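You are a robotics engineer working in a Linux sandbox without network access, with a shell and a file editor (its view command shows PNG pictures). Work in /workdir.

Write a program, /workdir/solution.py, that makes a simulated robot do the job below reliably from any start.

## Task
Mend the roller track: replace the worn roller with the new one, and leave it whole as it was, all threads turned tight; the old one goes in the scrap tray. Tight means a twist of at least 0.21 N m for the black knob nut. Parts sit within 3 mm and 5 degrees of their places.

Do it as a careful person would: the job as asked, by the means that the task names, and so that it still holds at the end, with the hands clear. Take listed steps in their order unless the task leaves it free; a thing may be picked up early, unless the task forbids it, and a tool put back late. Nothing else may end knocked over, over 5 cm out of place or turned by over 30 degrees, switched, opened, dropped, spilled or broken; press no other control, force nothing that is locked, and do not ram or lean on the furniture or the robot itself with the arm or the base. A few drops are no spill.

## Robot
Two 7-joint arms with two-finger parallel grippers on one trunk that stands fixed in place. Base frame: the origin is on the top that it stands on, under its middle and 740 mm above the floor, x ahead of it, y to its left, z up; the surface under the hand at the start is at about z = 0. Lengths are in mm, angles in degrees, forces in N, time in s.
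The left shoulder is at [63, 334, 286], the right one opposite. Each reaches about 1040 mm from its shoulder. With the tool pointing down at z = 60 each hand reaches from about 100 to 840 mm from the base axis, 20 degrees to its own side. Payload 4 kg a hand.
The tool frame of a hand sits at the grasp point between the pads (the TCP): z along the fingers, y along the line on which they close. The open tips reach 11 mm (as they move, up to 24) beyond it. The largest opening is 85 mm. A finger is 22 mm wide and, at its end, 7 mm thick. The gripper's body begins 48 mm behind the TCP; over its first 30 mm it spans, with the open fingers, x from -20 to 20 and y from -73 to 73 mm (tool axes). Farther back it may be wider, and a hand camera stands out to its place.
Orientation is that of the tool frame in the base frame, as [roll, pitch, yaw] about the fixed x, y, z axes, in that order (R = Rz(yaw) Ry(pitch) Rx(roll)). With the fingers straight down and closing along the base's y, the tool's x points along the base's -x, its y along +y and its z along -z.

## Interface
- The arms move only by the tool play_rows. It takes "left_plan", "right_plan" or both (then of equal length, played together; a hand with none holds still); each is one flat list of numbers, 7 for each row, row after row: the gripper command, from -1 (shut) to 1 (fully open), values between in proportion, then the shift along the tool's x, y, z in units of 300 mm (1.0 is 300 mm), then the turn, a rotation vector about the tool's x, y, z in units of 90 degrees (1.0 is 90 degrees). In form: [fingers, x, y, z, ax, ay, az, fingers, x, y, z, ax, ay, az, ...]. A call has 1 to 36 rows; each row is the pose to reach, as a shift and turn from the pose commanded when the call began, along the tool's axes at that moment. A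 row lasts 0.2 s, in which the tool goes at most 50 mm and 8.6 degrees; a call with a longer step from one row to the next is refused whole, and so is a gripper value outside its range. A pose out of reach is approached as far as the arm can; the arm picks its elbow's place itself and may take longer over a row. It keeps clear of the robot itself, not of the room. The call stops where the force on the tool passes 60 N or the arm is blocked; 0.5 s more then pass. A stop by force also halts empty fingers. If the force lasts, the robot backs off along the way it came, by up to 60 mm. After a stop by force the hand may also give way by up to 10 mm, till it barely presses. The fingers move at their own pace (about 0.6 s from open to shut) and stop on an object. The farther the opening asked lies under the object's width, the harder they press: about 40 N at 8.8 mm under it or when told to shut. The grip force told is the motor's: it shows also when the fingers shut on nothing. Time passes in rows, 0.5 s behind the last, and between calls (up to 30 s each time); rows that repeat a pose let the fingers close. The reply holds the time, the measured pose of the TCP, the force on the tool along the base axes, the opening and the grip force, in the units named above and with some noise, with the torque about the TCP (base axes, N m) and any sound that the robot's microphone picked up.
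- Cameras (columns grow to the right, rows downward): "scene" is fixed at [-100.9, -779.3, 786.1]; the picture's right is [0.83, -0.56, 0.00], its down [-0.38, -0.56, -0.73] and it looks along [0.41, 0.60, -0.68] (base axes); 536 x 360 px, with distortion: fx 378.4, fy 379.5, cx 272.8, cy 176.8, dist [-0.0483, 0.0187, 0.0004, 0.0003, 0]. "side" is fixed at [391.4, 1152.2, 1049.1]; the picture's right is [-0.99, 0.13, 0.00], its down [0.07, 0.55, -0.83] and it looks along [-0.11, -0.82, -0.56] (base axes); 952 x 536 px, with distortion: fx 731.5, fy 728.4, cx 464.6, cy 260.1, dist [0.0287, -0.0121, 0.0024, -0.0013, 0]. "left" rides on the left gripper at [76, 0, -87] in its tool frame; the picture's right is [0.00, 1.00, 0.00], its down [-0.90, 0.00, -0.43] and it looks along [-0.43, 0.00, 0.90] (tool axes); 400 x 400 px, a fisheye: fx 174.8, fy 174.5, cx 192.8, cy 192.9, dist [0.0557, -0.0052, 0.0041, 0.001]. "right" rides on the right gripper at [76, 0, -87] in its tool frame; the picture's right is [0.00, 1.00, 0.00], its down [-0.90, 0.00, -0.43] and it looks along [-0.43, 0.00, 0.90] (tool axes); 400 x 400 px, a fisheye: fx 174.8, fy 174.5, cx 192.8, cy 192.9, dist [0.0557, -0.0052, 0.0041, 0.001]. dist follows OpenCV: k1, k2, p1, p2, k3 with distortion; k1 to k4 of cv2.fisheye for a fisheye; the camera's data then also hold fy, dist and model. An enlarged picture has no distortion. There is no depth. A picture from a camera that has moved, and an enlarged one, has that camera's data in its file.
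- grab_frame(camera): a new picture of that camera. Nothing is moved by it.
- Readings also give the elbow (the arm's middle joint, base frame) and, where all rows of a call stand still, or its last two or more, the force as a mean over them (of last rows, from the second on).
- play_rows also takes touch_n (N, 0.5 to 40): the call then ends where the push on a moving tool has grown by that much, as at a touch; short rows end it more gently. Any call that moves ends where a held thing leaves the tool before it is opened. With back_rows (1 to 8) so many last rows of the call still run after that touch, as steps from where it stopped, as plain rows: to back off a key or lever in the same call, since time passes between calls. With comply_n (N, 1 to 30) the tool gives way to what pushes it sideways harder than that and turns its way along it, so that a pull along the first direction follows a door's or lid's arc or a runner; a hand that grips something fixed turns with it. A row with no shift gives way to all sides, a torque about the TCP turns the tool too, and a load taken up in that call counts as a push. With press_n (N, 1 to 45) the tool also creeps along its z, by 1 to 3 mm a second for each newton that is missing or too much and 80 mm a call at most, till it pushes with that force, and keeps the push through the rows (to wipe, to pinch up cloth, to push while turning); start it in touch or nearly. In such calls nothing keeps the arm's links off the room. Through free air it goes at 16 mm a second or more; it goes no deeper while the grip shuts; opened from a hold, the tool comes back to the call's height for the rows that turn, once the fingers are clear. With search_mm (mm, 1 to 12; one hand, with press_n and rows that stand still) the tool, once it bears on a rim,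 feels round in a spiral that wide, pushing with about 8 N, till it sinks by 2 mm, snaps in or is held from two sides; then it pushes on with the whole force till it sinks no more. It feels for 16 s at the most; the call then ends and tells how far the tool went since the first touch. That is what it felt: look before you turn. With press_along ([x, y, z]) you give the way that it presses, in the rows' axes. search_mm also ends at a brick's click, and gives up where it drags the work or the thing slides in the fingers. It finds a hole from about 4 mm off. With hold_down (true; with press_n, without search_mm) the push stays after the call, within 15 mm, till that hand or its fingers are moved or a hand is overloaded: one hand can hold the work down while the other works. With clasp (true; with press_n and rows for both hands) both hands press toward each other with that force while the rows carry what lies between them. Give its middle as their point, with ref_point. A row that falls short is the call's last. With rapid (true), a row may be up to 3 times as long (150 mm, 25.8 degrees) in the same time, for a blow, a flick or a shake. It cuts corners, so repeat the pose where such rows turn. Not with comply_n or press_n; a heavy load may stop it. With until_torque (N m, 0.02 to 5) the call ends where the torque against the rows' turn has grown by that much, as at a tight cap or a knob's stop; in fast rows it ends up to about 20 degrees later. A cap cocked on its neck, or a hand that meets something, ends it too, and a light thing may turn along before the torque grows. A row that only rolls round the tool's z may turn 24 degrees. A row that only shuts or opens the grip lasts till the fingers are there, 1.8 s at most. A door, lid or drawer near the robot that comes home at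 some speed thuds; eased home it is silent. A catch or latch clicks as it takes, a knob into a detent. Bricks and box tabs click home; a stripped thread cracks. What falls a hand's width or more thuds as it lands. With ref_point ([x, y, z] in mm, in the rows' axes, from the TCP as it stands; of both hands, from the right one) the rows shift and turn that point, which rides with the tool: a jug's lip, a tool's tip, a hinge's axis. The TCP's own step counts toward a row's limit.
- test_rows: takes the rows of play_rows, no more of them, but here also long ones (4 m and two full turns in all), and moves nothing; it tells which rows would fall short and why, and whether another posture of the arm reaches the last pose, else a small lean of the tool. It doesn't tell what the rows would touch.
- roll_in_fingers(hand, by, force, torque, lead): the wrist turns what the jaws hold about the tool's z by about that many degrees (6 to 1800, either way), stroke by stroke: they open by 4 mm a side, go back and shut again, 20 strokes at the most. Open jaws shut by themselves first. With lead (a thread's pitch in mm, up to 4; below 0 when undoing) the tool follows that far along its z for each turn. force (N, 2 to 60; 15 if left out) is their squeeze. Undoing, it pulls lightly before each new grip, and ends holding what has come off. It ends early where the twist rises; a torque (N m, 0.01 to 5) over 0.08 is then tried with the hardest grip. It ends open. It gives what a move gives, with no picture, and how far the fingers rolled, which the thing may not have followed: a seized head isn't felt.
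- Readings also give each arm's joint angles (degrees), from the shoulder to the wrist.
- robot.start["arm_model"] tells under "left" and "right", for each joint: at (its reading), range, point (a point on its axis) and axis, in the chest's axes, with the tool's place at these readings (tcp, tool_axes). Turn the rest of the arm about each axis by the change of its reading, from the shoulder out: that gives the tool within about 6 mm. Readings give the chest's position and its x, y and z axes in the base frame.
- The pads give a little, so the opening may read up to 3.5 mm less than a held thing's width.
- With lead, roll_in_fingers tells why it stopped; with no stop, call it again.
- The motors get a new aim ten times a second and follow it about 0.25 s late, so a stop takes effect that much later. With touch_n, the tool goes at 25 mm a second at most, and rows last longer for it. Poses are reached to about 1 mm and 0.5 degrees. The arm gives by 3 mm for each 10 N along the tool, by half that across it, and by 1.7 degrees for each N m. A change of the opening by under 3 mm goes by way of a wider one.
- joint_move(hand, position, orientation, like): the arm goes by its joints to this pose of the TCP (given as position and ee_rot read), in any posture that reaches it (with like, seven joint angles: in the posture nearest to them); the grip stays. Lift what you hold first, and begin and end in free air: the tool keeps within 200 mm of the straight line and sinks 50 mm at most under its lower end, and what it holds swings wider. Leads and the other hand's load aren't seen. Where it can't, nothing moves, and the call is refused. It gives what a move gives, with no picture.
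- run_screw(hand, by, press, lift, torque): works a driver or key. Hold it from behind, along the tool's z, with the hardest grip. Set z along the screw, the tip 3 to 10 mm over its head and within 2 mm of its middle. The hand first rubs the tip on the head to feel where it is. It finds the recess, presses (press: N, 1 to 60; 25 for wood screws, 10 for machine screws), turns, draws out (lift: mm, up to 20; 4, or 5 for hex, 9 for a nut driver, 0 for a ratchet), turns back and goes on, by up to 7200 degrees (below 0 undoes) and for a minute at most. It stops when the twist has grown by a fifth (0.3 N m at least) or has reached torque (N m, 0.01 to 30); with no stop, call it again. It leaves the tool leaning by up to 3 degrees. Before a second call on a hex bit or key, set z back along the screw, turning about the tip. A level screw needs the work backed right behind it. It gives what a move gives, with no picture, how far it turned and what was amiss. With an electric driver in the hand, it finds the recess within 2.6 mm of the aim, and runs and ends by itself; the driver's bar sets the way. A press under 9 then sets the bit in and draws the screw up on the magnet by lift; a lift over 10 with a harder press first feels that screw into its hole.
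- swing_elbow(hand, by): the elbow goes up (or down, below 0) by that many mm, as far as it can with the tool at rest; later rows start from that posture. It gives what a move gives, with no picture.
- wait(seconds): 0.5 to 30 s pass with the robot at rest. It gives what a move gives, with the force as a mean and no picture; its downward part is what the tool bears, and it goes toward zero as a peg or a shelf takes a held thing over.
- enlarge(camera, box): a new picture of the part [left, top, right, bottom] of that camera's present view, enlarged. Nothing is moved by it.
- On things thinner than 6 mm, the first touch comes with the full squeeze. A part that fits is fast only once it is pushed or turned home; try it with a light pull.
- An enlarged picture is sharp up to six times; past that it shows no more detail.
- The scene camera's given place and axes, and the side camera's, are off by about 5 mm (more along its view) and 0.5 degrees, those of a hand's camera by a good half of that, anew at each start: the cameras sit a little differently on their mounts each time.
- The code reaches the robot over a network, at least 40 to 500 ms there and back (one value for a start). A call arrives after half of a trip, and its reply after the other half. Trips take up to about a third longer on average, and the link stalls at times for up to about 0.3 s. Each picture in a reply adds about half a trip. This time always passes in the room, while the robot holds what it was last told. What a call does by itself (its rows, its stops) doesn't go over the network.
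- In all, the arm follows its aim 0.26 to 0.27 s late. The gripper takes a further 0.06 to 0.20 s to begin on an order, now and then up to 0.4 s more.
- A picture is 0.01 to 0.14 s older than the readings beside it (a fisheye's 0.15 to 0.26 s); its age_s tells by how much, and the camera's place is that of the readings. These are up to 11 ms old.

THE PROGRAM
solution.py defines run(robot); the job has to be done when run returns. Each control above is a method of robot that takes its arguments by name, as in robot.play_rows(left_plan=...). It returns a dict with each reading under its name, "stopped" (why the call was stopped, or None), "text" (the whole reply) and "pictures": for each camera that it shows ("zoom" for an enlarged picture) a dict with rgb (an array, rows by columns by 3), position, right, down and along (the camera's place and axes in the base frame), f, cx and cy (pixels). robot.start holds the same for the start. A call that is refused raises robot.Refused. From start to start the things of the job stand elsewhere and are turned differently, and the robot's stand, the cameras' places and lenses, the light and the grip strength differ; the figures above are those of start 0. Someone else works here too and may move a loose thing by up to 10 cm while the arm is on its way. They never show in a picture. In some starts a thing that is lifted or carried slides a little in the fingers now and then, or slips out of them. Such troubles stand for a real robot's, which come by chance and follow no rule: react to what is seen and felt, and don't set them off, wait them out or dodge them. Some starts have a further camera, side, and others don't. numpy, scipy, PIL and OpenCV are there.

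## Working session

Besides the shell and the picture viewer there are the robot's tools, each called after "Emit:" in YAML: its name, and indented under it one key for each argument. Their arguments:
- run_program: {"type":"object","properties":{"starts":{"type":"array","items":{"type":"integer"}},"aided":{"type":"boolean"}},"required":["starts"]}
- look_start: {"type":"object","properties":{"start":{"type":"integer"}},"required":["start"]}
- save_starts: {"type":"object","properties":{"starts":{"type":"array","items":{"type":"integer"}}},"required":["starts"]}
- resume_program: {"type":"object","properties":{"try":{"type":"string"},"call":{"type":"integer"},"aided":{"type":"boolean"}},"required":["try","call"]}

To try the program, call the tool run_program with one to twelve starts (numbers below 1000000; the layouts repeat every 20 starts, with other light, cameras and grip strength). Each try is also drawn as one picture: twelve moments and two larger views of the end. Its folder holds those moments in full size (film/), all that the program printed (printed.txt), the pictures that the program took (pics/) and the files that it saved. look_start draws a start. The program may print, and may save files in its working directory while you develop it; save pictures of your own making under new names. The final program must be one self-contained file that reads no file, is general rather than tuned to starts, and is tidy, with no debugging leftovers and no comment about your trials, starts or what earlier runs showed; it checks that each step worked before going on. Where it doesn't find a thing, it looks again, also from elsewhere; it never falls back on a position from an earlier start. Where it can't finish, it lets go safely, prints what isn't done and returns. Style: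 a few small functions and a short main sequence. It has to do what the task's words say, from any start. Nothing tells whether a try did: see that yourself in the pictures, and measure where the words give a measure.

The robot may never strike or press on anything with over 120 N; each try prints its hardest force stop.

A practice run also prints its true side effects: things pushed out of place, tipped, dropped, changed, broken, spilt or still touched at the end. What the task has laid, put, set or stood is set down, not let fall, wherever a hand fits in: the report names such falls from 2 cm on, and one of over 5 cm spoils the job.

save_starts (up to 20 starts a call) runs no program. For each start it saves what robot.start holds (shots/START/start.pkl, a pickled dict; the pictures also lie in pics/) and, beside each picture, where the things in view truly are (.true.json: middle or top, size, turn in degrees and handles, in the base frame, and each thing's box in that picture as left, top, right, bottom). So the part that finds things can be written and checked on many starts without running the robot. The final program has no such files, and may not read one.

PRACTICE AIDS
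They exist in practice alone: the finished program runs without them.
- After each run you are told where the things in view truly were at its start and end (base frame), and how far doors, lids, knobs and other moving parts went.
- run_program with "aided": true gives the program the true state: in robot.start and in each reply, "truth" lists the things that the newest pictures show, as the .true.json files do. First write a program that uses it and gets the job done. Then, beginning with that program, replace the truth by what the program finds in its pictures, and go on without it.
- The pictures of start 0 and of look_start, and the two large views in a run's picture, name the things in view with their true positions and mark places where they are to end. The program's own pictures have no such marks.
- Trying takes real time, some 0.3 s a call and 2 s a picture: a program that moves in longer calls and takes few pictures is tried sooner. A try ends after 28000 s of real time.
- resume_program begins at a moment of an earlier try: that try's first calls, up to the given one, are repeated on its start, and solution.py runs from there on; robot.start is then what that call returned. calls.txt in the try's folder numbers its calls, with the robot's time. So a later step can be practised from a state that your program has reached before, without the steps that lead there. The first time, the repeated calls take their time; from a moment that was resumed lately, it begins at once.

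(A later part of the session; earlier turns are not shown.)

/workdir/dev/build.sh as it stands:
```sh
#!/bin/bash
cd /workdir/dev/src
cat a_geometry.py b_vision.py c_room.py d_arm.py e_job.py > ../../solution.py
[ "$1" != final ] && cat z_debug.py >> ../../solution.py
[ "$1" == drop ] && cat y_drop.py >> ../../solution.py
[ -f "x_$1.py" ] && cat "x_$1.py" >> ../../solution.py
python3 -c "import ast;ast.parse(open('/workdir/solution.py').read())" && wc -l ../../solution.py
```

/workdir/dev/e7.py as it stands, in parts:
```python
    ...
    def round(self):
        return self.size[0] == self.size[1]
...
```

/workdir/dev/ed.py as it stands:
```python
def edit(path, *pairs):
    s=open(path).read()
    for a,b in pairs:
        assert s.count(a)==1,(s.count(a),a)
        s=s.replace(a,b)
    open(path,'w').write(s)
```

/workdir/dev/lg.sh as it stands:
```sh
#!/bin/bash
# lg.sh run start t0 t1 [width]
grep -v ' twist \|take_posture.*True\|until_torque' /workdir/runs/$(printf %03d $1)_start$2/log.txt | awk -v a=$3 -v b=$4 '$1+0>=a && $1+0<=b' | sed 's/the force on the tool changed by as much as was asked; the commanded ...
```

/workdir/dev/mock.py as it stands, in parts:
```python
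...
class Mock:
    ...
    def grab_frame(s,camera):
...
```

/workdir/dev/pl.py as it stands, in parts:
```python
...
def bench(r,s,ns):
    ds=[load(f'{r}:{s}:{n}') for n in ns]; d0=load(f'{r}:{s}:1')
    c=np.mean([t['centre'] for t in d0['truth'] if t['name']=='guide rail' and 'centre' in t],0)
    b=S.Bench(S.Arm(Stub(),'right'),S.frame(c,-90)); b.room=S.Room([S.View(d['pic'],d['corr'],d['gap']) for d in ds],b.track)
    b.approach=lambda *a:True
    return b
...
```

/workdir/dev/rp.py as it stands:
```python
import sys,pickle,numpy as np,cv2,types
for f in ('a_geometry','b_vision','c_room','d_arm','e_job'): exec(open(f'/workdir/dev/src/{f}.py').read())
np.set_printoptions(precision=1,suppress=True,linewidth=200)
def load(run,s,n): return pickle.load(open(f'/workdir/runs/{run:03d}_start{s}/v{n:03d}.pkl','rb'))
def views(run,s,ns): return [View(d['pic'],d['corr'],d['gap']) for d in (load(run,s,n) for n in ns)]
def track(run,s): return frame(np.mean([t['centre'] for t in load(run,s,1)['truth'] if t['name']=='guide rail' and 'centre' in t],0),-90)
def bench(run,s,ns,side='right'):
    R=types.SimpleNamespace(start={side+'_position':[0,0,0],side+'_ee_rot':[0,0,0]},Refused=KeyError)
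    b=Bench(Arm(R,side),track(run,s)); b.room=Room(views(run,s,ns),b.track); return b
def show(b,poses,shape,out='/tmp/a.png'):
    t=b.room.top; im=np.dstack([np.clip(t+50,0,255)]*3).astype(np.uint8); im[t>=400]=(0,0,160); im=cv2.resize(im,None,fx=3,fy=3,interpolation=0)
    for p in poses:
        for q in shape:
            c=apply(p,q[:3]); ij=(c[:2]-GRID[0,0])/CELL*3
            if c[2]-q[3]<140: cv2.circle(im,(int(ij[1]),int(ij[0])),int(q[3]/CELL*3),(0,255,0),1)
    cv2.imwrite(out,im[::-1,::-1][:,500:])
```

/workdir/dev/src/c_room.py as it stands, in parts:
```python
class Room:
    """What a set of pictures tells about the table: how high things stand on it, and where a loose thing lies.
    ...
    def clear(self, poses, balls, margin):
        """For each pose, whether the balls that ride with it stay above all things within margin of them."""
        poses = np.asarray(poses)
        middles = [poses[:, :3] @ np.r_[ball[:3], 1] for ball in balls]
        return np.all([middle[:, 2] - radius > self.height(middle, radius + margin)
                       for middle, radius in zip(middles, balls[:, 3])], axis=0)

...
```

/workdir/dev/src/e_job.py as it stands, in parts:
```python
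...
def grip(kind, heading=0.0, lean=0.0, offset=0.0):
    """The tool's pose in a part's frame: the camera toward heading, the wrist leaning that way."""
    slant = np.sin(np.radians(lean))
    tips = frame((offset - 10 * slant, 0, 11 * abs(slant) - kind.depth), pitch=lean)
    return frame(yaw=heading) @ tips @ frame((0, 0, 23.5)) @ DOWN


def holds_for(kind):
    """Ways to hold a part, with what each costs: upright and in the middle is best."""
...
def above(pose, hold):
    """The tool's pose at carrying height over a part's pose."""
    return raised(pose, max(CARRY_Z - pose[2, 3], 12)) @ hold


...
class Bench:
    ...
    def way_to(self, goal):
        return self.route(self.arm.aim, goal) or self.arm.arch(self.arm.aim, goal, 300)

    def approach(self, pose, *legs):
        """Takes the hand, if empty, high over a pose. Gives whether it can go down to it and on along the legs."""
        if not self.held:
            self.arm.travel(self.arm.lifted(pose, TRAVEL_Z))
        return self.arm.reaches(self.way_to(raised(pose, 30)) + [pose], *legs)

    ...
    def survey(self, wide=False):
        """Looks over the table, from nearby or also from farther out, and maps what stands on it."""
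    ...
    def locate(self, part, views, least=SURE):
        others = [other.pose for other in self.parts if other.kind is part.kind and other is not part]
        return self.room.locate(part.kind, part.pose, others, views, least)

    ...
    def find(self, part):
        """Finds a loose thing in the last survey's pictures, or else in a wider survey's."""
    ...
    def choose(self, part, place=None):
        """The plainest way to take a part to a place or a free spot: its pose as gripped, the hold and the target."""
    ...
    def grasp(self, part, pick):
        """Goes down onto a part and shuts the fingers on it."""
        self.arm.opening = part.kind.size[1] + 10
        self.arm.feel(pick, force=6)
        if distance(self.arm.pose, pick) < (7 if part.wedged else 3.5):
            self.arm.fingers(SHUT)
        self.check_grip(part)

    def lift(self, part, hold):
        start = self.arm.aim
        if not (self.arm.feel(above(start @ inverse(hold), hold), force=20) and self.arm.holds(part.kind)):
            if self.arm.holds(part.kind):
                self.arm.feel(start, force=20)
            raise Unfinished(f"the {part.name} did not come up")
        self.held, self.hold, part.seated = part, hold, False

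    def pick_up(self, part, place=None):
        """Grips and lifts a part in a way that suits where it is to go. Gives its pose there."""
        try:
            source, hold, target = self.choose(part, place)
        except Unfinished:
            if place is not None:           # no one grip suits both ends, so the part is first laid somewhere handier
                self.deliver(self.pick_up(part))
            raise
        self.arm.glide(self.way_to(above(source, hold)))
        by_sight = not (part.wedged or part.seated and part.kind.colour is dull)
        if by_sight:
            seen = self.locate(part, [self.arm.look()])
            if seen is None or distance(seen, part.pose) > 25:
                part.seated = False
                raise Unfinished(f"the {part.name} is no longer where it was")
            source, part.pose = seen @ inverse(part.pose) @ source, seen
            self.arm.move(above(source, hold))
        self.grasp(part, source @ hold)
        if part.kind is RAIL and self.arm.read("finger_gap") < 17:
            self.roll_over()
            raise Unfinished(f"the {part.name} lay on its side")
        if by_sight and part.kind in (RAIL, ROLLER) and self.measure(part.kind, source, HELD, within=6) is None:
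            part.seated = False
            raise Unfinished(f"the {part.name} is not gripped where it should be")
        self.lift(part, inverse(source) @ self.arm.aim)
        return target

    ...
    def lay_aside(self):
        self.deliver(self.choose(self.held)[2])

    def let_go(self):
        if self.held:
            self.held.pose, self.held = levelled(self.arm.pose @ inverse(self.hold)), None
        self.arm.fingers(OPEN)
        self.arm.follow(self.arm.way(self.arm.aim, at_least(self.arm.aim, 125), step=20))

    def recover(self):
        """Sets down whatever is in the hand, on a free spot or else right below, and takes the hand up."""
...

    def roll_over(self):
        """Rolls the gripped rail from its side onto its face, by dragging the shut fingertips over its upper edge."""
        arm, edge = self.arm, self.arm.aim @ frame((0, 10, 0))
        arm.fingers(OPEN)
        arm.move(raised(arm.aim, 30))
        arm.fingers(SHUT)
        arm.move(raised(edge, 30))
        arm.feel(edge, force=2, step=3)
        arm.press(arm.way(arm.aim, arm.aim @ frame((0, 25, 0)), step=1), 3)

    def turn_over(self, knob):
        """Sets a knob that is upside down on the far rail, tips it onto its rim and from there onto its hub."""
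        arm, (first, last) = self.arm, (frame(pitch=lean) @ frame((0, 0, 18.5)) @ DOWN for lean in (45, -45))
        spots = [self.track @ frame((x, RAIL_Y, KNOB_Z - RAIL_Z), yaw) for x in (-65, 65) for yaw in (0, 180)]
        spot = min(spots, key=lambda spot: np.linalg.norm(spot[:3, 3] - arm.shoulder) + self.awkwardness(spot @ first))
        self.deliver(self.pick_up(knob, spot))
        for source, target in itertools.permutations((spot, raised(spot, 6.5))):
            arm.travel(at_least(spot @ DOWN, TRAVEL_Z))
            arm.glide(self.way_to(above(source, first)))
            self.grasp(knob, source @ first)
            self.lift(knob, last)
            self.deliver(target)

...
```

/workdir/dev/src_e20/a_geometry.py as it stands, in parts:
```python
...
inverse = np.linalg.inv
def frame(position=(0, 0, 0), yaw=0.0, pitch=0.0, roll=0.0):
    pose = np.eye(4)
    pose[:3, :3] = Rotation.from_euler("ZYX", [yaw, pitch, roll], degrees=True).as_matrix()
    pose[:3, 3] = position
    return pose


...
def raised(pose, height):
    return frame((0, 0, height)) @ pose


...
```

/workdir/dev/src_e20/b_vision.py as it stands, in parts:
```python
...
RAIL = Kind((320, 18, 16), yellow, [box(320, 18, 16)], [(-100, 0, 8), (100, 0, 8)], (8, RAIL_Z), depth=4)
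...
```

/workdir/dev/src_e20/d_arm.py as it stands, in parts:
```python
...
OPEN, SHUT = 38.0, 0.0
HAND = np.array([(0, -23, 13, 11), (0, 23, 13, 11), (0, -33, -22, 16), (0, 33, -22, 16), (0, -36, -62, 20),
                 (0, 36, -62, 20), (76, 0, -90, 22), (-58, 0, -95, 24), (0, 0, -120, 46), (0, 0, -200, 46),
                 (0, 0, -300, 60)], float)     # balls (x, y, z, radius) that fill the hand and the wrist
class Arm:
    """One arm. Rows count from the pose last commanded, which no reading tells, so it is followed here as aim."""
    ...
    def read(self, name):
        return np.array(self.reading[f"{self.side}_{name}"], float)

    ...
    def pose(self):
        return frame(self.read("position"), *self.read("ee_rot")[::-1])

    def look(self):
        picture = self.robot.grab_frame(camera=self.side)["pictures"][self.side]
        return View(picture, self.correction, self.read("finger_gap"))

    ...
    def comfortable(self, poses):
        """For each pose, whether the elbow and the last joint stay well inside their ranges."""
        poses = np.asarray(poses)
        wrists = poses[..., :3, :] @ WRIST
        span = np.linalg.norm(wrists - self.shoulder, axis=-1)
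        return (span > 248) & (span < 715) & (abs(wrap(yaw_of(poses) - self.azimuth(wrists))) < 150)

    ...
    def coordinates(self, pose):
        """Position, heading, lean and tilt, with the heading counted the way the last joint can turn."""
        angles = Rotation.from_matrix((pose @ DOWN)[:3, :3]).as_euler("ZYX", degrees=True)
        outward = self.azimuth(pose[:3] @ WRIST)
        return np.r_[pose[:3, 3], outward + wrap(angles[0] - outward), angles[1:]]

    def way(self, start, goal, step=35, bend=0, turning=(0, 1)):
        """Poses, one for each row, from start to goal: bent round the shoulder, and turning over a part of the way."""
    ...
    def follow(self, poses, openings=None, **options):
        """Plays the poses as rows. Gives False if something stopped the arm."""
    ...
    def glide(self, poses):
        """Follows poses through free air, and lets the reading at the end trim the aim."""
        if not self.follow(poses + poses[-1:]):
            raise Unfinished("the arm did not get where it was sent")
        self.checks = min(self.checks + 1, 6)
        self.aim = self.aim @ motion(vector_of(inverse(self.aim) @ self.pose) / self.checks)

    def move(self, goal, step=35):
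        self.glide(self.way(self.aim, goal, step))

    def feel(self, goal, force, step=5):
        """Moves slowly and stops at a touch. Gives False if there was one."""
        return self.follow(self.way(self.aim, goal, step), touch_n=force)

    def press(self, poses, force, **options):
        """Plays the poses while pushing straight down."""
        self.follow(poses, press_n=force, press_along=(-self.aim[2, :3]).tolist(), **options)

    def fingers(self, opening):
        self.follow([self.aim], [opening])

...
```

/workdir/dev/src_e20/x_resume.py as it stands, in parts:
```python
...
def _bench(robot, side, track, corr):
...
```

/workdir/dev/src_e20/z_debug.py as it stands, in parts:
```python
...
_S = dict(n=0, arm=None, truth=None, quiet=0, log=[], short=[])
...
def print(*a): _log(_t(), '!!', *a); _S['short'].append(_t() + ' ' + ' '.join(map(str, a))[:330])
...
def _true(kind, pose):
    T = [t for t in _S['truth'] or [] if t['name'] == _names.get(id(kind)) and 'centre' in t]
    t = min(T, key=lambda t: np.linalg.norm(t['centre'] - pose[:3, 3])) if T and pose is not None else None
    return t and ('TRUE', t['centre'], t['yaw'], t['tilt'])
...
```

```bash
cd /workdir/dev; ./lg.sh 45 776 675 860 210 | grep -v "unreachable\|fit v"; grep -l roll_over ../runs/*/log.txt | while read f; do echo $f $(grep -c '> roll_over' $f); done
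```

```text
 681.1 choose near rail pick [ 245.8 -620.7 27.5 0. 0. -0. ] place [171.3 -60.6 73.5 90. 0. -0. ] target [171.3 -60.6 54. -90. 0. 0. ]
 683.9 locate rail 1 fits -> [ 246. -619.9 8. 180. 0. 0. ] ('TRUE', [247.0, -620.0, 8.0], -180.0, 0)
 689.7 f 19 ['touch_n'] [ 246.2 -618.9 27.8 0.2 0. 0.2] lag [-0.2 -1. -0.3] F [0.5, -0.3, -0.3] Tz 0.0 gap 28.0 0.0 J [-57 34 0 126 -1 20 59] 
 695.3 f 19 ['touch_n'] [ 245.8 -618.9 106.8 0.2 -0.1 0.2] lag [ 0.2 -1. 12.7] F [0.4, -0.6, 0.9] Tz 0.0 gap 0.0 30.0 J [-57 23 1 122 -1 35 58] stopped in row 18 (right hand): the held thing left the tool; the 
 695.3 !! Trouble: the near rail did not come up.
 695.3 > recover 
 697.4 > survey {'wide': True}
 699.3 take_posture ('right', False, array([110.8, 257.8, 320. , 155.1, 0. , -0. ]), array([-56., 5., 2., 99., -0., 76., 58.]))
 706.9 f 34 [] [136.6 248.2 316.3 152.3 0. 0.3] lag [-25.8 9.6 3.7] F [0.2, -0.1, 0.1] Tz 0.02 gap 37.9 0.1 J [ 67 46 -44 46 30 97 55] ['right hand out of reach, approached as far as the arm can: row 34 (row 34
 706.9 take_posture ('right', False, array([110.8, 257.8, 320. , 155.1, 0. , -0. ]), array([ 67., 46., -44., 46., 30., 97., 55.]))
 744.1 locate rail 11 fits -> [ 246.1 -634.8 8. -179.8 0. 0. ] ('TRUE', [247.0, -633.0, 9.0], -180.0, 90)
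 744.1 > put_in near rail 
 752.9 choose near rail pick [ 254.2 -634.8 29.4 0.2 37. -0. ] place [171.3 -52.5 75.4 90. 37. -0. ] target [171.3 -60.6 54. -90. 0. 0. ]
 755.6 locate rail 11 fits -> [ 243.9 -633.5 8. -179.9 0. 0. ] ('TRUE', [247.0, -633.0, 9.0], -180.0, 90)
 762.5 f 19 ['touch_n'] [ 251.4 -632.9 29.8 -0. 37.1 0.3] lag [ 0.6 -0.6 -0.4] F [-0.4, 0.1, -1.0] Tz 0.03 gap 28.1 0.0 J [-27 52 19 99 10 59 35] 
 763.6 > roll_over 
 770.0 f 10 ['touch_n'] [ 252.3 -643. 43.6 0. 37. 0.3] lag [ -0.3 -0.5 -14.2] F [-0.4, -0.4, 0.7] Tz -0.02 gap 0.0 31.0 J [-28 51 20 98 11 61 36] stopped in row 7 (right hand): the force on the tool changed by 
 775.7 f 25 ['press_n', 'press_along'] [ 252. -668.4 27.5 0. 37. 0.3] lag [ 0.2 0.4 16. ] F [0.6, 0.4, 0.0] Tz 0.01 gap 0.0 31.4 J [-30 54 20 94 11 61 38] 
 775.7 !! Trouble: the near rail lay on its side.
 775.7 > recover 
 778.6 > survey {'wide': True}
 780.5 take_posture ('right', False, array([110.8, 257.8, 320. , 155.1, 0. , -0. ]), array([-28., 29., 22., 78., 17., 99., 49.]))
 788.4 f 36 [] [138.6 249.3 312.9 152. 1.1 0.3] lag [-27.8 8.5 7.1] F [-0.6, -0.3, 0.7] Tz 0.02 gap 38.3 0.0 J [ 72 43 -28 45 20 96 60] ['right hand out of reach, approached as far as the arm can: row 36 (row 3
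 788.4 take_posture ('right', False, array([110.8, 257.8, 320. , 155.1, 0. , -0. ]), array([ 72., 43., -28., 45., 20., 96., 60.]))
 826.0 locate rail 11 fits -> [ 246.1 -631.6 8. 179.4 0. 0. ] ('TRUE', [247.0, -630.0, 9.0], 179.0, 90)
 826.0 > put_in near rail 
 834.6 choose near rail pick [ 253.2 -631.7 29.8 -0.6 32. -0. ] place [171.3 -53.5 75.7 90. 32. -0. ] target [171.3 -60.6 54. -90. 0. 0. ]
 837.3 locate rail 11 fits -> [ 243.9 -630. 8. 179.4 0. 0. ] ('TRUE', [247.0, -630.0, 9.0], 179.0, 90)
 844.1 f 19 ['touch_n'] [ 251. -630.2 29.3 -0.3 31.9 -0. ] lag [0.1 0.1 0.5] F [-0.4, 0.3, -0.1] Tz 0.01 gap 28.2 0.1 J [-29 49 18 103 10 54 36] 
 845.1 > roll_over 
 851.5 f 10 ['touch_n'] [ 251. -639.8 44. -0.3 31.9 -0. ] lag [ 0. -0.3 -14.2] F [-1.0, 0.2, 1.1] Tz 0.02 gap 0.0 31.1 J [-30 48 18 102 10 56 37] stopped in row 7 (right hand): the force on the tool changed by 
 857.2 f 25 ['press_n', 'press_along'] [ 249.6 -664.6 28. -0.3 31.9 -0. ] lag [ 1.3 -0.2 16. ] F [-0.1, 0.4, 0.1] Tz 0.01 gap 0.0 31.2 J [-32 51 18 99 11 55 39] 
 857.2 !! Trouble: the near rail lay on its side.
 857.2 > recover 
../runs/031_start500/log.txt 1
../runs/031_start502/log.txt 4
../runs/031_start505/log.txt 1
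../runs/031_start509/log.txt 1
../runs/045_start776/log.txt 7
```

```bash
cd /workdir/dev; for f in 045_start776 031_start500 031_start502 031_start505 031_start509; do echo == $f; grep -A30 '> roll_over' ../runs/$f/log.txt | grep "press_n', 'press_along'\]\|locate guide\|f 10 \|f [0-9] .'touch" | sed 's/  */ /g; s/J \[.*//; s/locate guide rail.*TRUE/   TRUE/' | uniq | cut -c1-170 | head -22; done; diff <(sed -n '/def roll_over/,/def turn_over/p' ../runs/031_start500/solution.py) <(sed -n '/def roll_over/,/def turn_over/p' src/e_job.py); ls ../runs | awk -F_ '{print $1}' | uniq -c | tr '\n' ' '; grep -c "rail did not come up\|left the tool" ../runs/04[0245]*/log.txt | grep -v ':0'
```

```text
== 045_start776
 770.0 f 10 ['touch_n'] [ 252.3 -643. 43.6 0. 37. 0.3] lag [ -0.3 -0.5 -14.2] F [-0.4, -0.4, 0.7] Tz -0.02 gap 0.0 31.0 
 775.7 f 25 ['press_n', 'press_along'] [ 252. -668.4 27.5 0. 37. 0.3] lag [ 0.2 0.4 16. ] F [0.6, 0.4, 0.0] Tz 0.01 gap 0.0 31.4 
 826.0    TRUE', [247.0, -630.0, 9.0], 179.0, 90)
 837.3    TRUE', [247.0, -630.0, 9.0], 179.0, 90)
 851.5 f 10 ['touch_n'] [ 251. -639.8 44. -0.3 31.9 -0. ] lag [ 0. -0.3 -14.2] F [-1.0, 0.2, 1.1] Tz 0.02 gap 0.0 31.1 
 857.2 f 25 ['press_n', 'press_along'] [ 249.6 -664.6 28. -0.3 31.9 -0. ] lag [ 1.3 -0.2 16. ] F [-0.1, 0.4, 0.1] Tz 0.01 gap 0.0 31.2 
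 907.5    TRUE', [247.0, -627.0, 9.0], 179.0, 90)
 919.0    TRUE', [247.0, -627.0, 9.0], 179.0, 90)
 933.6 f 10 ['touch_n'] [ 249.9 -638.3 44.2 -1.3 24.9 -0. ] lag [ -0.1 0.4 -14.3] F [0.9, 0.3, -0.1] Tz -0.01 gap 0.1 31.8 
 939.5 f 26 ['press_n', 'press_along'] [ 249.1 -662. 26.4 -1.2 25. 0.2] lag [ 0.2 -1.3 17.8] F [-0.4, 1.4, 3.9] Tz 0.02 gap 0.1 31.2 
 990.1    TRUE', [247.0, -622.0, 9.0], 179.0, 90)
1001.6    TRUE', [247.0, -622.0, 9.0], 179.0, 90)
1016.1 f 10 ['touch_n'] [ 249.1 -632.1 44.2 -1.3 24.9 -0. ] lag [ 0.3 -0.4 -14.3] F [1.2, 0.9, 0.8] Tz 0.01 gap 0.1 31.6 
1021.9 f 26 ['press_n', 'press_along'] [ 248.5 -657.3 28.8 -1.3 24.9 -0. ] lag [ 0. 0.2 15.4] F [0.1, -0.2, -0.1] Tz -0.03 gap 0.1 31.6 
1072.3    TRUE', [247.0, -618.0, 9.0], 177.0, 90)
1083.3    TRUE', [247.0, -618.0, 9.0], 177.0, 90)
1097.9 f 10 ['touch_n'] [ 251.3 -628.7 43.6 -3. 37. -0. ] lag [ 0.2 0.4 -14.2] F [0.5, 0.6, 0.5] Tz -0.02 gap 0.3 31.6 
1103.5 f 25 ['press_n', 'press_along'] [ 250. -653.9 26.3 -3. 37. -0. ] lag [-0. 0.2 17.3] F [0.0, 0.0, -0.6] Tz 0.01 gap 0.3 31.1 
1153.5    TRUE', [247.0, -614.0, 9.0], 176.0, 90)
1164.8    TRUE', [247.0, -614.0, 9.0], 176.0, 90)
1179.3 f 10 ['touch_n'] [ 297. -627.4 44.2 -3.7 24.9 0.1] lag [ 0. 0.3 -14.3] F [0.4, -0.2, 0.7] Tz -0.01 gap 0.4 27.7 
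1184.9 f 25 ['press_n', 'press_along'] [ 295. -652.4 26.3 -3.7 24.8 0.1] lag [ 0.4 0.1 17.9] F [0.9, 0.3, 1.9] Tz -0.03 gap 0.4 27.1 
== 031_start500
 366.2 f 10 ['touch_n'] [ 141.5 -643.7 41.9 0. 15.3 0.1] lag [ -0.1 0.1 -12.4] F [0.4, -0.1, 0.8] Tz 0.02 gap 0.2 37.5 
 372.0 f 25 ['press_n', 'press_along'] [ 141.5 -668.4 26.1 0.4 15. -0.2] lag [-0. -0.3 15.8] F [-0.2, -0.1, -0.4] Tz 0.01 gap 0.2 37.9 
 389.4    TRUE', [138.0, -627.0, 8.0], 177.0, 0)
 399.8    TRUE', [138.0, -627.0, 8.0], 177.0, 0)
== 031_start502
 293.0 f 26 ['press_n', 'press_along'] [112.4 231.5 29.1 179.5 0. -0.1] lag [-0.4 0.9 10.7] F [0.8, 2.6, 1.0] Tz 0.04 gap 0.0 28.7 
 311.1    TRUE', [111.0, 193.0, 9.0], -8.0, 90)
 328.4    TRUE', [111.0, 193.0, 9.0], -8.0, 90)
 352.5 f 26 ['press_n', 'press_along'] [116.2 223.9 34.7 172.4 0. -0.2] lag [0.5 3.9 7.1] F [0.3, 1.7, 1.8] Tz -0.03 gap 0.1 30.9 
 369.3    TRUE', [112.0, 193.0, 9.0], -8.0, 90)
 386.7    TRUE', [112.0, 193.0, 9.0], -8.0, 90)
 411.6 f 25 ['press_n', 'press_along'] [115.7 223.4 34.6 172.2 0. 0.1] lag [1.3 5.3 7.2] F [-0.2, 0.5, 1.1] Tz 0.01 gap 0.2 30.1 
 461.0    TRUE', [112.0, 193.0, 9.0], -8.0, 90)
 479.4    TRUE', [112.0, 193.0, 9.0], -8.0, 90)
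 584.7 f 10 ['touch_n'] [150.2 226.2 41.7 -7.8 -0.1 0.1] lag [ -0.2 0.4 -14.2] F [0.0, -0.6, 0.2] Tz 0.0 gap 0.0 28.1 
 590.8 f 26 ['press_n', 'press_along'] [146.8 201.4 30.7 -7.8 -0.1 0.1] lag [ 0. 0. 11.] F [-0.1, -0.7, 0.3] Tz 0.02 gap 0.0 27.7 
 641.8    TRUE', [60.0, 244.0, 8.0], -1.0, 0)
 655.6    TRUE', [60.0, 244.0, 8.0], -1.0, 0)
== 031_start505
 386.6 f 10 ['touch_n'] [169.2 -48. 41.9 90. 31.9 0. ] lag [ 0.2 -0.2 -12.1] F [0.3, 0.0, 0.6] Tz 0.02 gap 0.0 32.9 
 392.8 f 26 ['press_n', 'press_along'] [194.7 -48.5 26.8 90. 31.9 0. ] lag [-0.5 0.5 15.1] F [0.6, -0.7, -0.3] Tz -0.01 gap 0.0 32.5 
 409.7    TRUE', [153.0, -56.0, 8.0], -92.0, 0)
 426.3    TRUE', [153.0, -56.0, 8.0], -92.0, 0)
== 031_start509
 384.9 f 10 ['touch_n'] [ 101. -602.1 42.2 -89.6 25. -0.1] lag [ 0.2 -0.3 -12.3] F [-0.3, 0.2, 0.4] Tz 0.01 gap 0.0 29.9 
 390.9 f 25 ['press_n', 'press_along'] [ 76.7 -602.5 28. -89.6 25. -0.1] lag [-0.7 0.2 14.2] F [-0.1, 1.0, 0.6] Tz -0.02 gap 0.0 30.1 
 408.3    TRUE', [118.0, -597.0, 8.0], -90.0, 0)
 427.3    TRUE', [118.0, -597.0, 8.0], -90.0, 0)
      1 002       1 003       1 004       1 005       1 006       1 007       2 008       1 009       1 010       1 011       1 012      10 013       3 014      12 015       1 016       1 017       4 018       6 019       8 020      12 021       8 022       1 023       1 024       1 025       1 026       1 027       2 028      10 029      12 030       4 031       6 032       6 033      12 034      12 040       1 041      12 042       1 043      12 044       6 045 ../runs/040_start700/log.txt:5
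../runs/040_start707/log.txt:2
../runs/040_start708/log.txt:2
../runs/042_start720/log.txt:1
../runs/042_start731/log.txt:2
../runs/044_start724/log.txt:2
../runs/044_start746/log.txt:1
../runs/045_start776/log.txt:2
```

```bash
cd /workdir/dev; cat src/x_resume.py src/y_drop.py; for r in 022 023 024 025 026 027 028 030 032 033 034 035; do for d in ../runs/${r}_*; do grep -l "roll" $d/printed.txt 2>/dev/null; done; done; grep -n "76[0-9]\.[0-9]" ../runs/045_start776/calls.txt | cut -c1-150 | head
```

```text
# ======================= DEV ONLY: resume =======================
def _bench(robot, side, track, corr):
    arm = Arm(robot, side); _S['arm'] = arm; arm.correction = motion(np.array(corr, float))
    bench = Bench(arm, frame(track[:3], track[3]))
    sides = (("near", -RAIL_Y), ("far", RAIL_Y))
    knobs = [Part(f"{name} knob", KNOB, bench.track @ frame((0, y, KNOB_Z - RAIL_Z))) for name, y in sides]
    rails = [Part(f"{name} rail", RAIL, bench.track @ frame((0, y, 0))) for name, y in sides]
    slots = [bench.track @ frame((x, 0, ROLLER_Z - RAIL_Z), 90) for x in (75, -125, -75, -25, 25, 125)]
    worn = Part("worn roller", WORN, slots[0])
    bench.parts = [*knobs, *rails, worn, *(Part("roller", ROLLER, slot) for slot in slots[1:])]
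    for part in bench.parts:
        part.pose, part.seated = part.home, True
    return bench, knobs, rails, worn, Part("new roller", ROLLER, slots[0]), Part("scrap tray", TRAY)

# ======================= DEV ONLY: let parts go in mid-carry, to practise finding them again =======================
_D = dict(rng=None, done=set(), p=0.5, kinds=('knob', 'roller'))
_carry = Bench.carry
def _c(self, target):
    arm, part = self.arm, self.held
    if _D['rng'] is None:
        _D['rng'] = np.random.default_rng(int(abs(np.sum(arm.robot.start['right_position'])) * 10 + np.sum(arm.robot.start['pictures']['scene']['rgb'])) + SEED)
    key = (part.name, part.home is not None and distance(target, part.home) < 10)
    first = key not in _D['done']; _D['done'].add(key)
    if not first or _D['rng'].random() > _D['p'] or (_D['kinds'] and not any(k in part.name for k in _D['kinds'])):
        return _carry(self, target)
    goal = above(target, self.hold)
    poses = self.route(arm.aim, goal, balls(part.kind, self.hold)) or arm.arch(arm.aim, goal, 0)
    k = int(_D['rng'].integers(0, len(poses)))
    poses = poses[:k + 1] + [poses[k]] * 4
    op = [SHUT] * (k + 1) + [part.kind.size[1] + 9] * 2 + [SHUT] * 2
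    _log(_t(), '## DROP', part.name, 'row', k, 'at', _pp(poses[k] @ inverse(self.hold)))
    arm.follow(poses, op); arm.fingers(SHUT)
    T = [t for t in arm.robot.grab_frame(camera='scene').get('truth') or [] if t['name'] == _names[id(part.kind)] and 'centre' in t]
    at = (poses[k] @ inverse(self.hold))[:3, 3]
    _log(_t(), '## LANDED', [(t['centre'], t['yaw'], t['tilt']) for t in sorted(T, key=lambda t: np.linalg.norm((t['centre'] - at)[:2]))[:2]])
    _S['short'].append(_t() + ' DROP ' + part.name)
    raise Unfinished('dropped')
Bench.carry = _c
SEED = 1
../runs/022_start200/printed.txt
../runs/022_start202/printed.txt
../runs/022_start203/printed.txt
../runs/022_start205/printed.txt
../runs/022_start207/printed.txt
../runs/022_start209/printed.txt
../runs/022_start214/printed.txt
../runs/030_start400/printed.txt
../runs/030_start401/printed.txt
../runs/030_start402/printed.txt
../runs/030_start403/printed.txt
../runs/030_start404/printed.txt
../runs/030_start405/printed.txt
../runs/030_start409/printed.txt
../runs/030_start413/printed.txt
../runs/030_start414/printed.txt
../runs/030_start419/printed.txt
../runs/034_start600/printed.txt
../runs/034_start601/printed.txt
../runs/034_start602/printed.txt
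../runs/034_start605/printed.txt
../runs/034_start607/printed.txt
../runs/034_start609/printed.txt
../runs/034_start611/printed.txt
../runs/034_start614/printed.txt
../runs/034_start616/printed.txt
../runs/034_start619/printed.txt
294:294 762.5 s play_rows
295:295 763.6 s play_rows
296:296 764.6 s play_rows
297:297 765.7 s play_rows
298:298 766.9 s play_rows
299:299 768.0 s play_rows
```

```bash
cd /workdir/dev; grep -m2 "track guess" ../runs/045_start776/log.txt | cut -c1-260; cat src/x_resume.py > src/x_roll.py; cat >> src/x_roll.py <<'E'

def run(robot):
    arm = Arm(robot, 'right'); _S['arm'] = arm; arm.opening = SHUT
    P = builtins.print
    def rail():
        T = [t for t in robot.grab_frame(camera='right').get('truth') or [] if t['name'] == 'guide rail' and 'centre' in t and t['centre'][1] < -300]
        return T and (T[0]['centre'], T[0]['yaw'], T[0]['tilt'])
    base = arm.aim
    arm.fingers(OPEN); arm.move(raised(arm.aim, 30))
    for side, off, force, parts in ((1, 10, 3, 5), (1, 8, 3, 1), (-1, 10, 3, 1), (-1, 8, 3, 1), (-1, 6, 3, 1), (-1, 8, 5, 1)):
        c, yaw, tilt = rail()
        g = frame((c[0], c[1], 8), yaw - 180 * round(yaw / 180)) @ grip(RAIL, 0, 25)
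        edge = g @ frame((0, side * off, 0))
        arm.fingers(SHUT); arm.move(raised(edge, 30)); arm.feel(edge, force=2, step=3)
        P('---', side, off, force, 'before', c, yaw, tilt, 'touch', arm.pose[:3, 3])
        for k in range(parts):
            arm.press(arm.way(arm.aim, arm.aim @ frame((0, side * 25 / parts, 0)), step=1), force)
            P('   ', arm.pose[:3, 3], arm.read('contact_force'), rail())
        arm.move(raised(arm.aim, 30)); P('   after', rail())
E
./build.sh roll
```

```text
  35.4   fit v004 track guess [244. -56.  54. -88.   0.   0.] -> [239.3 -60.7  54.  -90.    0.    0. ] sup 0.92 None [-0.63, 1.29, -3.19, -0.59, 0.13, 0.07]
1203 ../../solution.py
```

Emit:
resume_program:
  try: "045_start776"
  call: 295
  aided: true

```text
start 776: the program ran to its end; ended at 839 s after 58 calls; force stops 0; side effects: none; picture: runs/046_start776/film.png
truly, at the start (base frame, mm): roller middle [240.0, 65.0, 36.0], turned -90.0 degrees; roller middle [240.0, 15.0, 36.0], turned -90.0 degrees; roller middle [240.0, -35.0, 36.0], turned -90.0 degrees; roller middle [240.0, -85.0, 36.0], turned -90.0 degrees; roller middle [132.0, 214.0, 28.0], turned -88.0 degrees; roller middle [240.0, -185.0, 36.0], turned -90.0 degrees; guide rail middle [172.0, -60.0, 54.0], turned -90.0 degrees; guide rail middle [308.0, -60.0, 54.0], turned -90.0 degrees; black knob nut middle [172.0, -60.0, 70.0], turned -90.0 degrees; black knob nut middle [308.0, -60.0, 70.0], turned -90.0 degrees; worn roller middle [240.0, -135.0, 36.0], turned -90.0 degrees; scrap tray top [250.0, -360.0, 4.0], turned -90.0 degrees; leaflet middle [518.0, -63.0, 133.0], turned -85.0 degrees; scrap tray middle [250.0, -360.0, 18.0], turned -90.0 degrees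; roller rest middle [132.0, 214.0, 17.0], turned -88.0 degrees
truly, at the end (base frame, mm): roller middle [240.0, 65.0, 36.0], turned -90.0 degrees; roller middle [240.0, 15.0, 36.0], turned -90.0 degrees; roller middle [240.0, -35.0, 36.0], turned -90.0 degrees; roller middle [240.0, -85.0, 36.0], turned -90.0 degrees; roller middle [240.0, -136.0, 36.0], turned -90.0 degrees; roller middle [240.0, -185.0, 36.0], turned -90.0 degrees; guide rail middle [247.0, -599.0, 9.0], turned 179.0 degrees; guide rail middle [308.0, -60.0, 54.0], turned -90.0 degrees; black knob nut middle [100.0, 100.0, 8.0], turned -93.0 degrees; black knob nut middle [316.0, 148.0, 8.0], turned -111.0 degrees; worn roller middle [251.0, -361.0, 18.0], turned -90.0 degrees; scrap tray top [250.0, -360.0, 4.0], turned -90.0 degrees; scrap tray middle [250.0, -360.0, 18.0], turned -90.0 degrees; contact head middle [320.0, 570.0, 29.0], turned -90.0 degrees; thumb nut middle [175.0, 545.0, 8.0], turned -90.0 degrees; spacer sleeve middle [240.0, 550.0, 15.0], turned -90.0 degrees
--- 1 10 3 before [247.0, -633.0, 9.0] 179.0 90 touch [ 252.4 -643.2   44.2]
    [ 252.1 -649.    43.9] [-0.5 -0.8  3.4] ([247.0, -636.0, 11.0], 179.0, 108)
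    [ 252.1 -653.7   41.6] [-0.1  0.2  0.9] ([247.0, -633.0, 9.0], 179.0, 90)
    [ 252.5 -658.3   35.9] [-0.3  1.  -0.7] ([247.0, -633.0, 9.0], 179.0, 90)
    [ 251.6 -663.1   28.8] [0.1 0.3 0.1] ([247.0, -633.0, 9.0], 179.0, 90)
    [ 252.4 -667.5   26.2] [-0.3  2.5  2.8] ([247.0, -633.0, 9.0], 179.0, 90)
   after ([247.0, -633.0, 9.0], 179.0, 90)
--- 1 8 3 before [247.0, -633.0, 9.0] 179.0 90 touch [ 252.3 -641.    44.1]
    [ 251.8 -666.5   29.9] [-0.2  0.5  0.1] ([247.0, -633.0, 9.0], 179.0, 90)
   after ([247.0, -633.0, 9.0], 179.0, 90)
--- -1 10 3 before [247.0, -633.0, 9.0] 179.0 90 touch [ 253.6 -622.1   44.2]
    [ 254.5 -597.4   26.7] [ 1.4  0.  -1.1] ([247.0, -633.0, 9.0], 179.0, 90)
   after ([247.0, -633.0, 9.0], 179.0, 90)
--- -1 8 3 before [247.0, -633.0, 9.0] 179.0 90 touch [ 253.6 -626.    44.4]
    [ 253.5 -600.2   36.1] [-0.5  1.7  2.5] ([247.0, -618.0, 10.0], 179.0, 16)
   after ([247.0, -616.0, 8.0], 179.0, 0)
--- -1 6 3 before [247.0, -616.0, 8.0] 179.0 0 touch [ 252.7 -610.1   41.9]
    [ 252.9 -586.2   26.3] [-1.  -1.1  3.8] ([247.0, -616.0, 8.0], 179.0, 0)
   after ([247.0, -616.0, 8.0], 179.0, 0)
--- -1 8 5 before [247.0, -616.0, 8.0] 179.0 0 touch [ 252.7 -607.9   42.3]
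    [ 253.7 -582.3   31.1] [0.1 1.1 1.3] ([247.0, -601.0, 10.0], 179.0, 78)
   after ([247.0, -599.0, 9.0], 179.0, 90)
```

```bash
cd /workdir/dev; cat > e22.py <<'E'
from ed import edit
s=open('src/e_job.py').read()
a,b=s.index('    def roll_over(self):'),s.index('    def turn_over(self, knob):')
edit('src/e_job.py',(s[a:b],'''    def tippings(self, rail):
        """Ways for the hand to tip a rail past its balance, holding it by its upper edge, for which there is room."""
        for (_, hold), side in itertools.product(sorted(holds_for(RAIL), key=lambda entry: entry[0]), (1, -1)):
            hinge, first = rail.pose @ frame((0, 8 * side, -8)), raised(rail.pose, 7) @ hold
            poses = [hinge @ frame(roll=-side * angle) @ inverse(hinge) @ first for angle in range(0, 56, 5)]
            if self.arm.comfortable(poses).all() and self.room.clear(raised(poses, 12), HAND[4:], 0).all():
                yield poses

    def roll_over(self, rail):
        """Tips a rail from its side onto its face, and draws the fingers out from under it."""
        self.let_go()
        for poses in self.tippings(rail):
            if self.approach(poses[0], poses):
                self.arm.glide(self.way_to(raised(poses[0], 40)))
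                self.grasp(rail, poses[0])
                self.arm.follow(poses, touch_n=20)
                self.arm.fingers(21)
                return self.arm.move(self.arm.aim @ frame((0, 0, -40)), step=4)

'''),
("""            self.roll_over()
""","""            if any(self.tippings(part)):
                self.roll_over(part)
            else:
                self.lift(part, hold)
                self.lay_aside()
"""))
E
python3 e22.py; awk 'length>120' src/[a-e]_*; cat src/x_resume.py > src/x_roll.py; cat >> src/x_roll.py <<'E'

def _run(robot):
    bench, knobs, rails, *_ = _bench(robot, 'right', (239.3, -60.7, 54, -90), [-0.63, 1.29, -3.19, -0.59, 0.13, 0.07])
    rail = rails[0]; rail.pose, rail.seated = frame((247, -633, 8), 180), False
    bench.let_go()
    for k in range(4):
        bench.survey(wide=False); bench.room = Room(bench.room.views, bench.track, 40); bench.find(rail)
        print('before', _true(RAIL, rail.pose), len(list(bench.tippings(rail))))
        source, hold, _ = bench.choose(rail); bench.arm.glide(bench.way_to(above(source, hold)))
        rail.pose = bench.locate(rail, [bench.arm.look()])
        try: bench.roll_over(rail)
        except bench.troubles as t: print('trouble', t)
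        bench.arm.look(); print('after', _S['n'], _true(RAIL, rail.pose), bench.arm.coordinates(bench.arm.pose))
        bench.recover()
E
./build.sh roll
```

```text
1211 ../../solution.py
```

Emit:
resume_program:
  try: "045_start776"
  call: 295
  aided: true

```text
start 776: the program ran to its end; ended at 954 s after 102 calls; force stops 0; side effects: none; picture: runs/047_start776/film.png
truly, at the start (base frame, mm): roller middle [240.0, 65.0, 36.0], turned -90.0 degrees; roller middle [240.0, 15.0, 36.0], turned -90.0 degrees; roller middle [240.0, -35.0, 36.0], turned -90.0 degrees; roller middle [240.0, -85.0, 36.0], turned -90.0 degrees; roller middle [132.0, 214.0, 28.0], turned -88.0 degrees; roller middle [240.0, -185.0, 36.0], turned -90.0 degrees; guide rail middle [172.0, -60.0, 54.0], turned -90.0 degrees; guide rail middle [308.0, -60.0, 54.0], turned -90.0 degrees; black knob nut middle [172.0, -60.0, 70.0], turned -90.0 degrees; black knob nut middle [308.0, -60.0, 70.0], turned -90.0 degrees; worn roller middle [240.0, -135.0, 36.0], turned -90.0 degrees; scrap tray top [250.0, -360.0, 4.0], turned -90.0 degrees; leaflet middle [518.0, -63.0, 133.0], turned -85.0 degrees; scrap tray middle [250.0, -360.0, 18.0], turned -90.0 degrees; roller rest middle [132.0, 214.0, 17.0], turned -88.0 degrees
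truly, at the end (base frame, mm): roller middle [240.0, 65.0, 36.0], turned -90.0 degrees; roller middle [240.0, 15.0, 36.0], turned -90.0 degrees; roller middle [240.0, -35.0, 36.0], turned -90.0 degrees; roller middle [240.0, -85.0, 36.0], turned -90.0 degrees; roller middle [240.0, -136.0, 36.0], turned -90.0 degrees; roller middle [240.0, -185.0, 36.0], turned -90.0 degrees; guide rail middle [253.0, -567.0, 9.0], turned 176.0 degrees; guide rail middle [308.0, -60.0, 54.0], turned -90.0 degrees; black knob nut middle [100.0, 100.0, 8.0], turned -93.0 degrees; black knob nut middle [316.0, 148.0, 8.0], turned -111.0 degrees; worn roller middle [251.0, -361.0, 18.0], turned -90.0 degrees; scrap tray top [250.0, -360.0, 4.0], turned -90.0 degrees; scrap tray middle [250.0, -360.0, 18.0], turned -90.0 degrees; contact head middle [320.0, 570.0, 29.0], turned -90.0 degrees; thumb nut middle [175.0, 545.0, 8.0], turned -90.0 degrees; spacer sleeve middle [240.0, 550.0, 15.0], turned -90.0 degrees
 778.1 before ('TRUE', [247.0, -633.0, 9.0], 179.0, 90) 6
 809.7 after 5 ('TRUE', [248.0, -615.0, 8.0], 178.0, 0) [ 261.  -568.1   48.6  -13.4    8.5  -56. ]
 826.6 before ('TRUE', [248.0, -615.0, 8.0], 178.0, 0) 8
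 857.1 after 10 ('TRUE', [249.0, -600.0, 9.0], 178.0, 90) [ 262.4 -551.5   50.4  -14.1    8.5  -55.9]
 873.8 before ('TRUE', [249.0, -600.0, 9.0], 178.0, 90) 8
 904.5 after 15 ('TRUE', [251.0, -583.0, 8.0], 177.0, 180) [ 265.1 -535.7   50.   -14.6    8.4  -55.8]
 921.6 before ('TRUE', [251.0, -583.0, 8.0], 177.0, 180) 5
 951.7 after 20 ('TRUE', [253.0, -567.0, 9.0], 176.0, 90) [ 266.8 -519.1   49.1  -15.1    8.2  -56. ] 
END  954.4 searches 0
```

```bash
cd /workdir/dev; python3 - <<'E'
from rp import *
ims=[cv2.resize(load(47,776,n)['pic']['rgb'][:300,60:340,::-1],None,fx=1.9,fy=1.9,interpolation=cv2.INTER_CUBIC) for n in (9,14,19,5,10,15)]
cv2.imwrite('/tmp/a.png',np.vstack([np.hstack(ims[:3]),np.hstack(ims[3:])]))
print([t for t in load(47,776,19)['truth'] if t['name']=='guide rail'])
E
grep -ho "locate guide rail.*TRUE.*, 180)$" ../runs/*/log.txt | wc -l; grep -l "guide rail.*TRUE.*, 1[78][0-9]) *$" ../runs/*/log.txt
```

```text
[{'name': 'guide rail', 'centre': [251.0, -583.0, 8.0], 'size': [320.0, 18.0, 16.0], 'yaw': 177.0, 'tilt': 180, 'foot_top_z': [0.0, 16.0]}, {'name': 'guide rail', 'centre': [308.0, -60.0, 54.0], 'size': [320.0, 18.0, 16.0], 'yaw': -90.0, 'tilt': 0, 'foot_top_z': [46.0, 62.0]}]
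10
../runs/022_start202/log.txt
../runs/030_start406/log.txt
../runs/030_start409/log.txt
../runs/047_start776/log.txt
```

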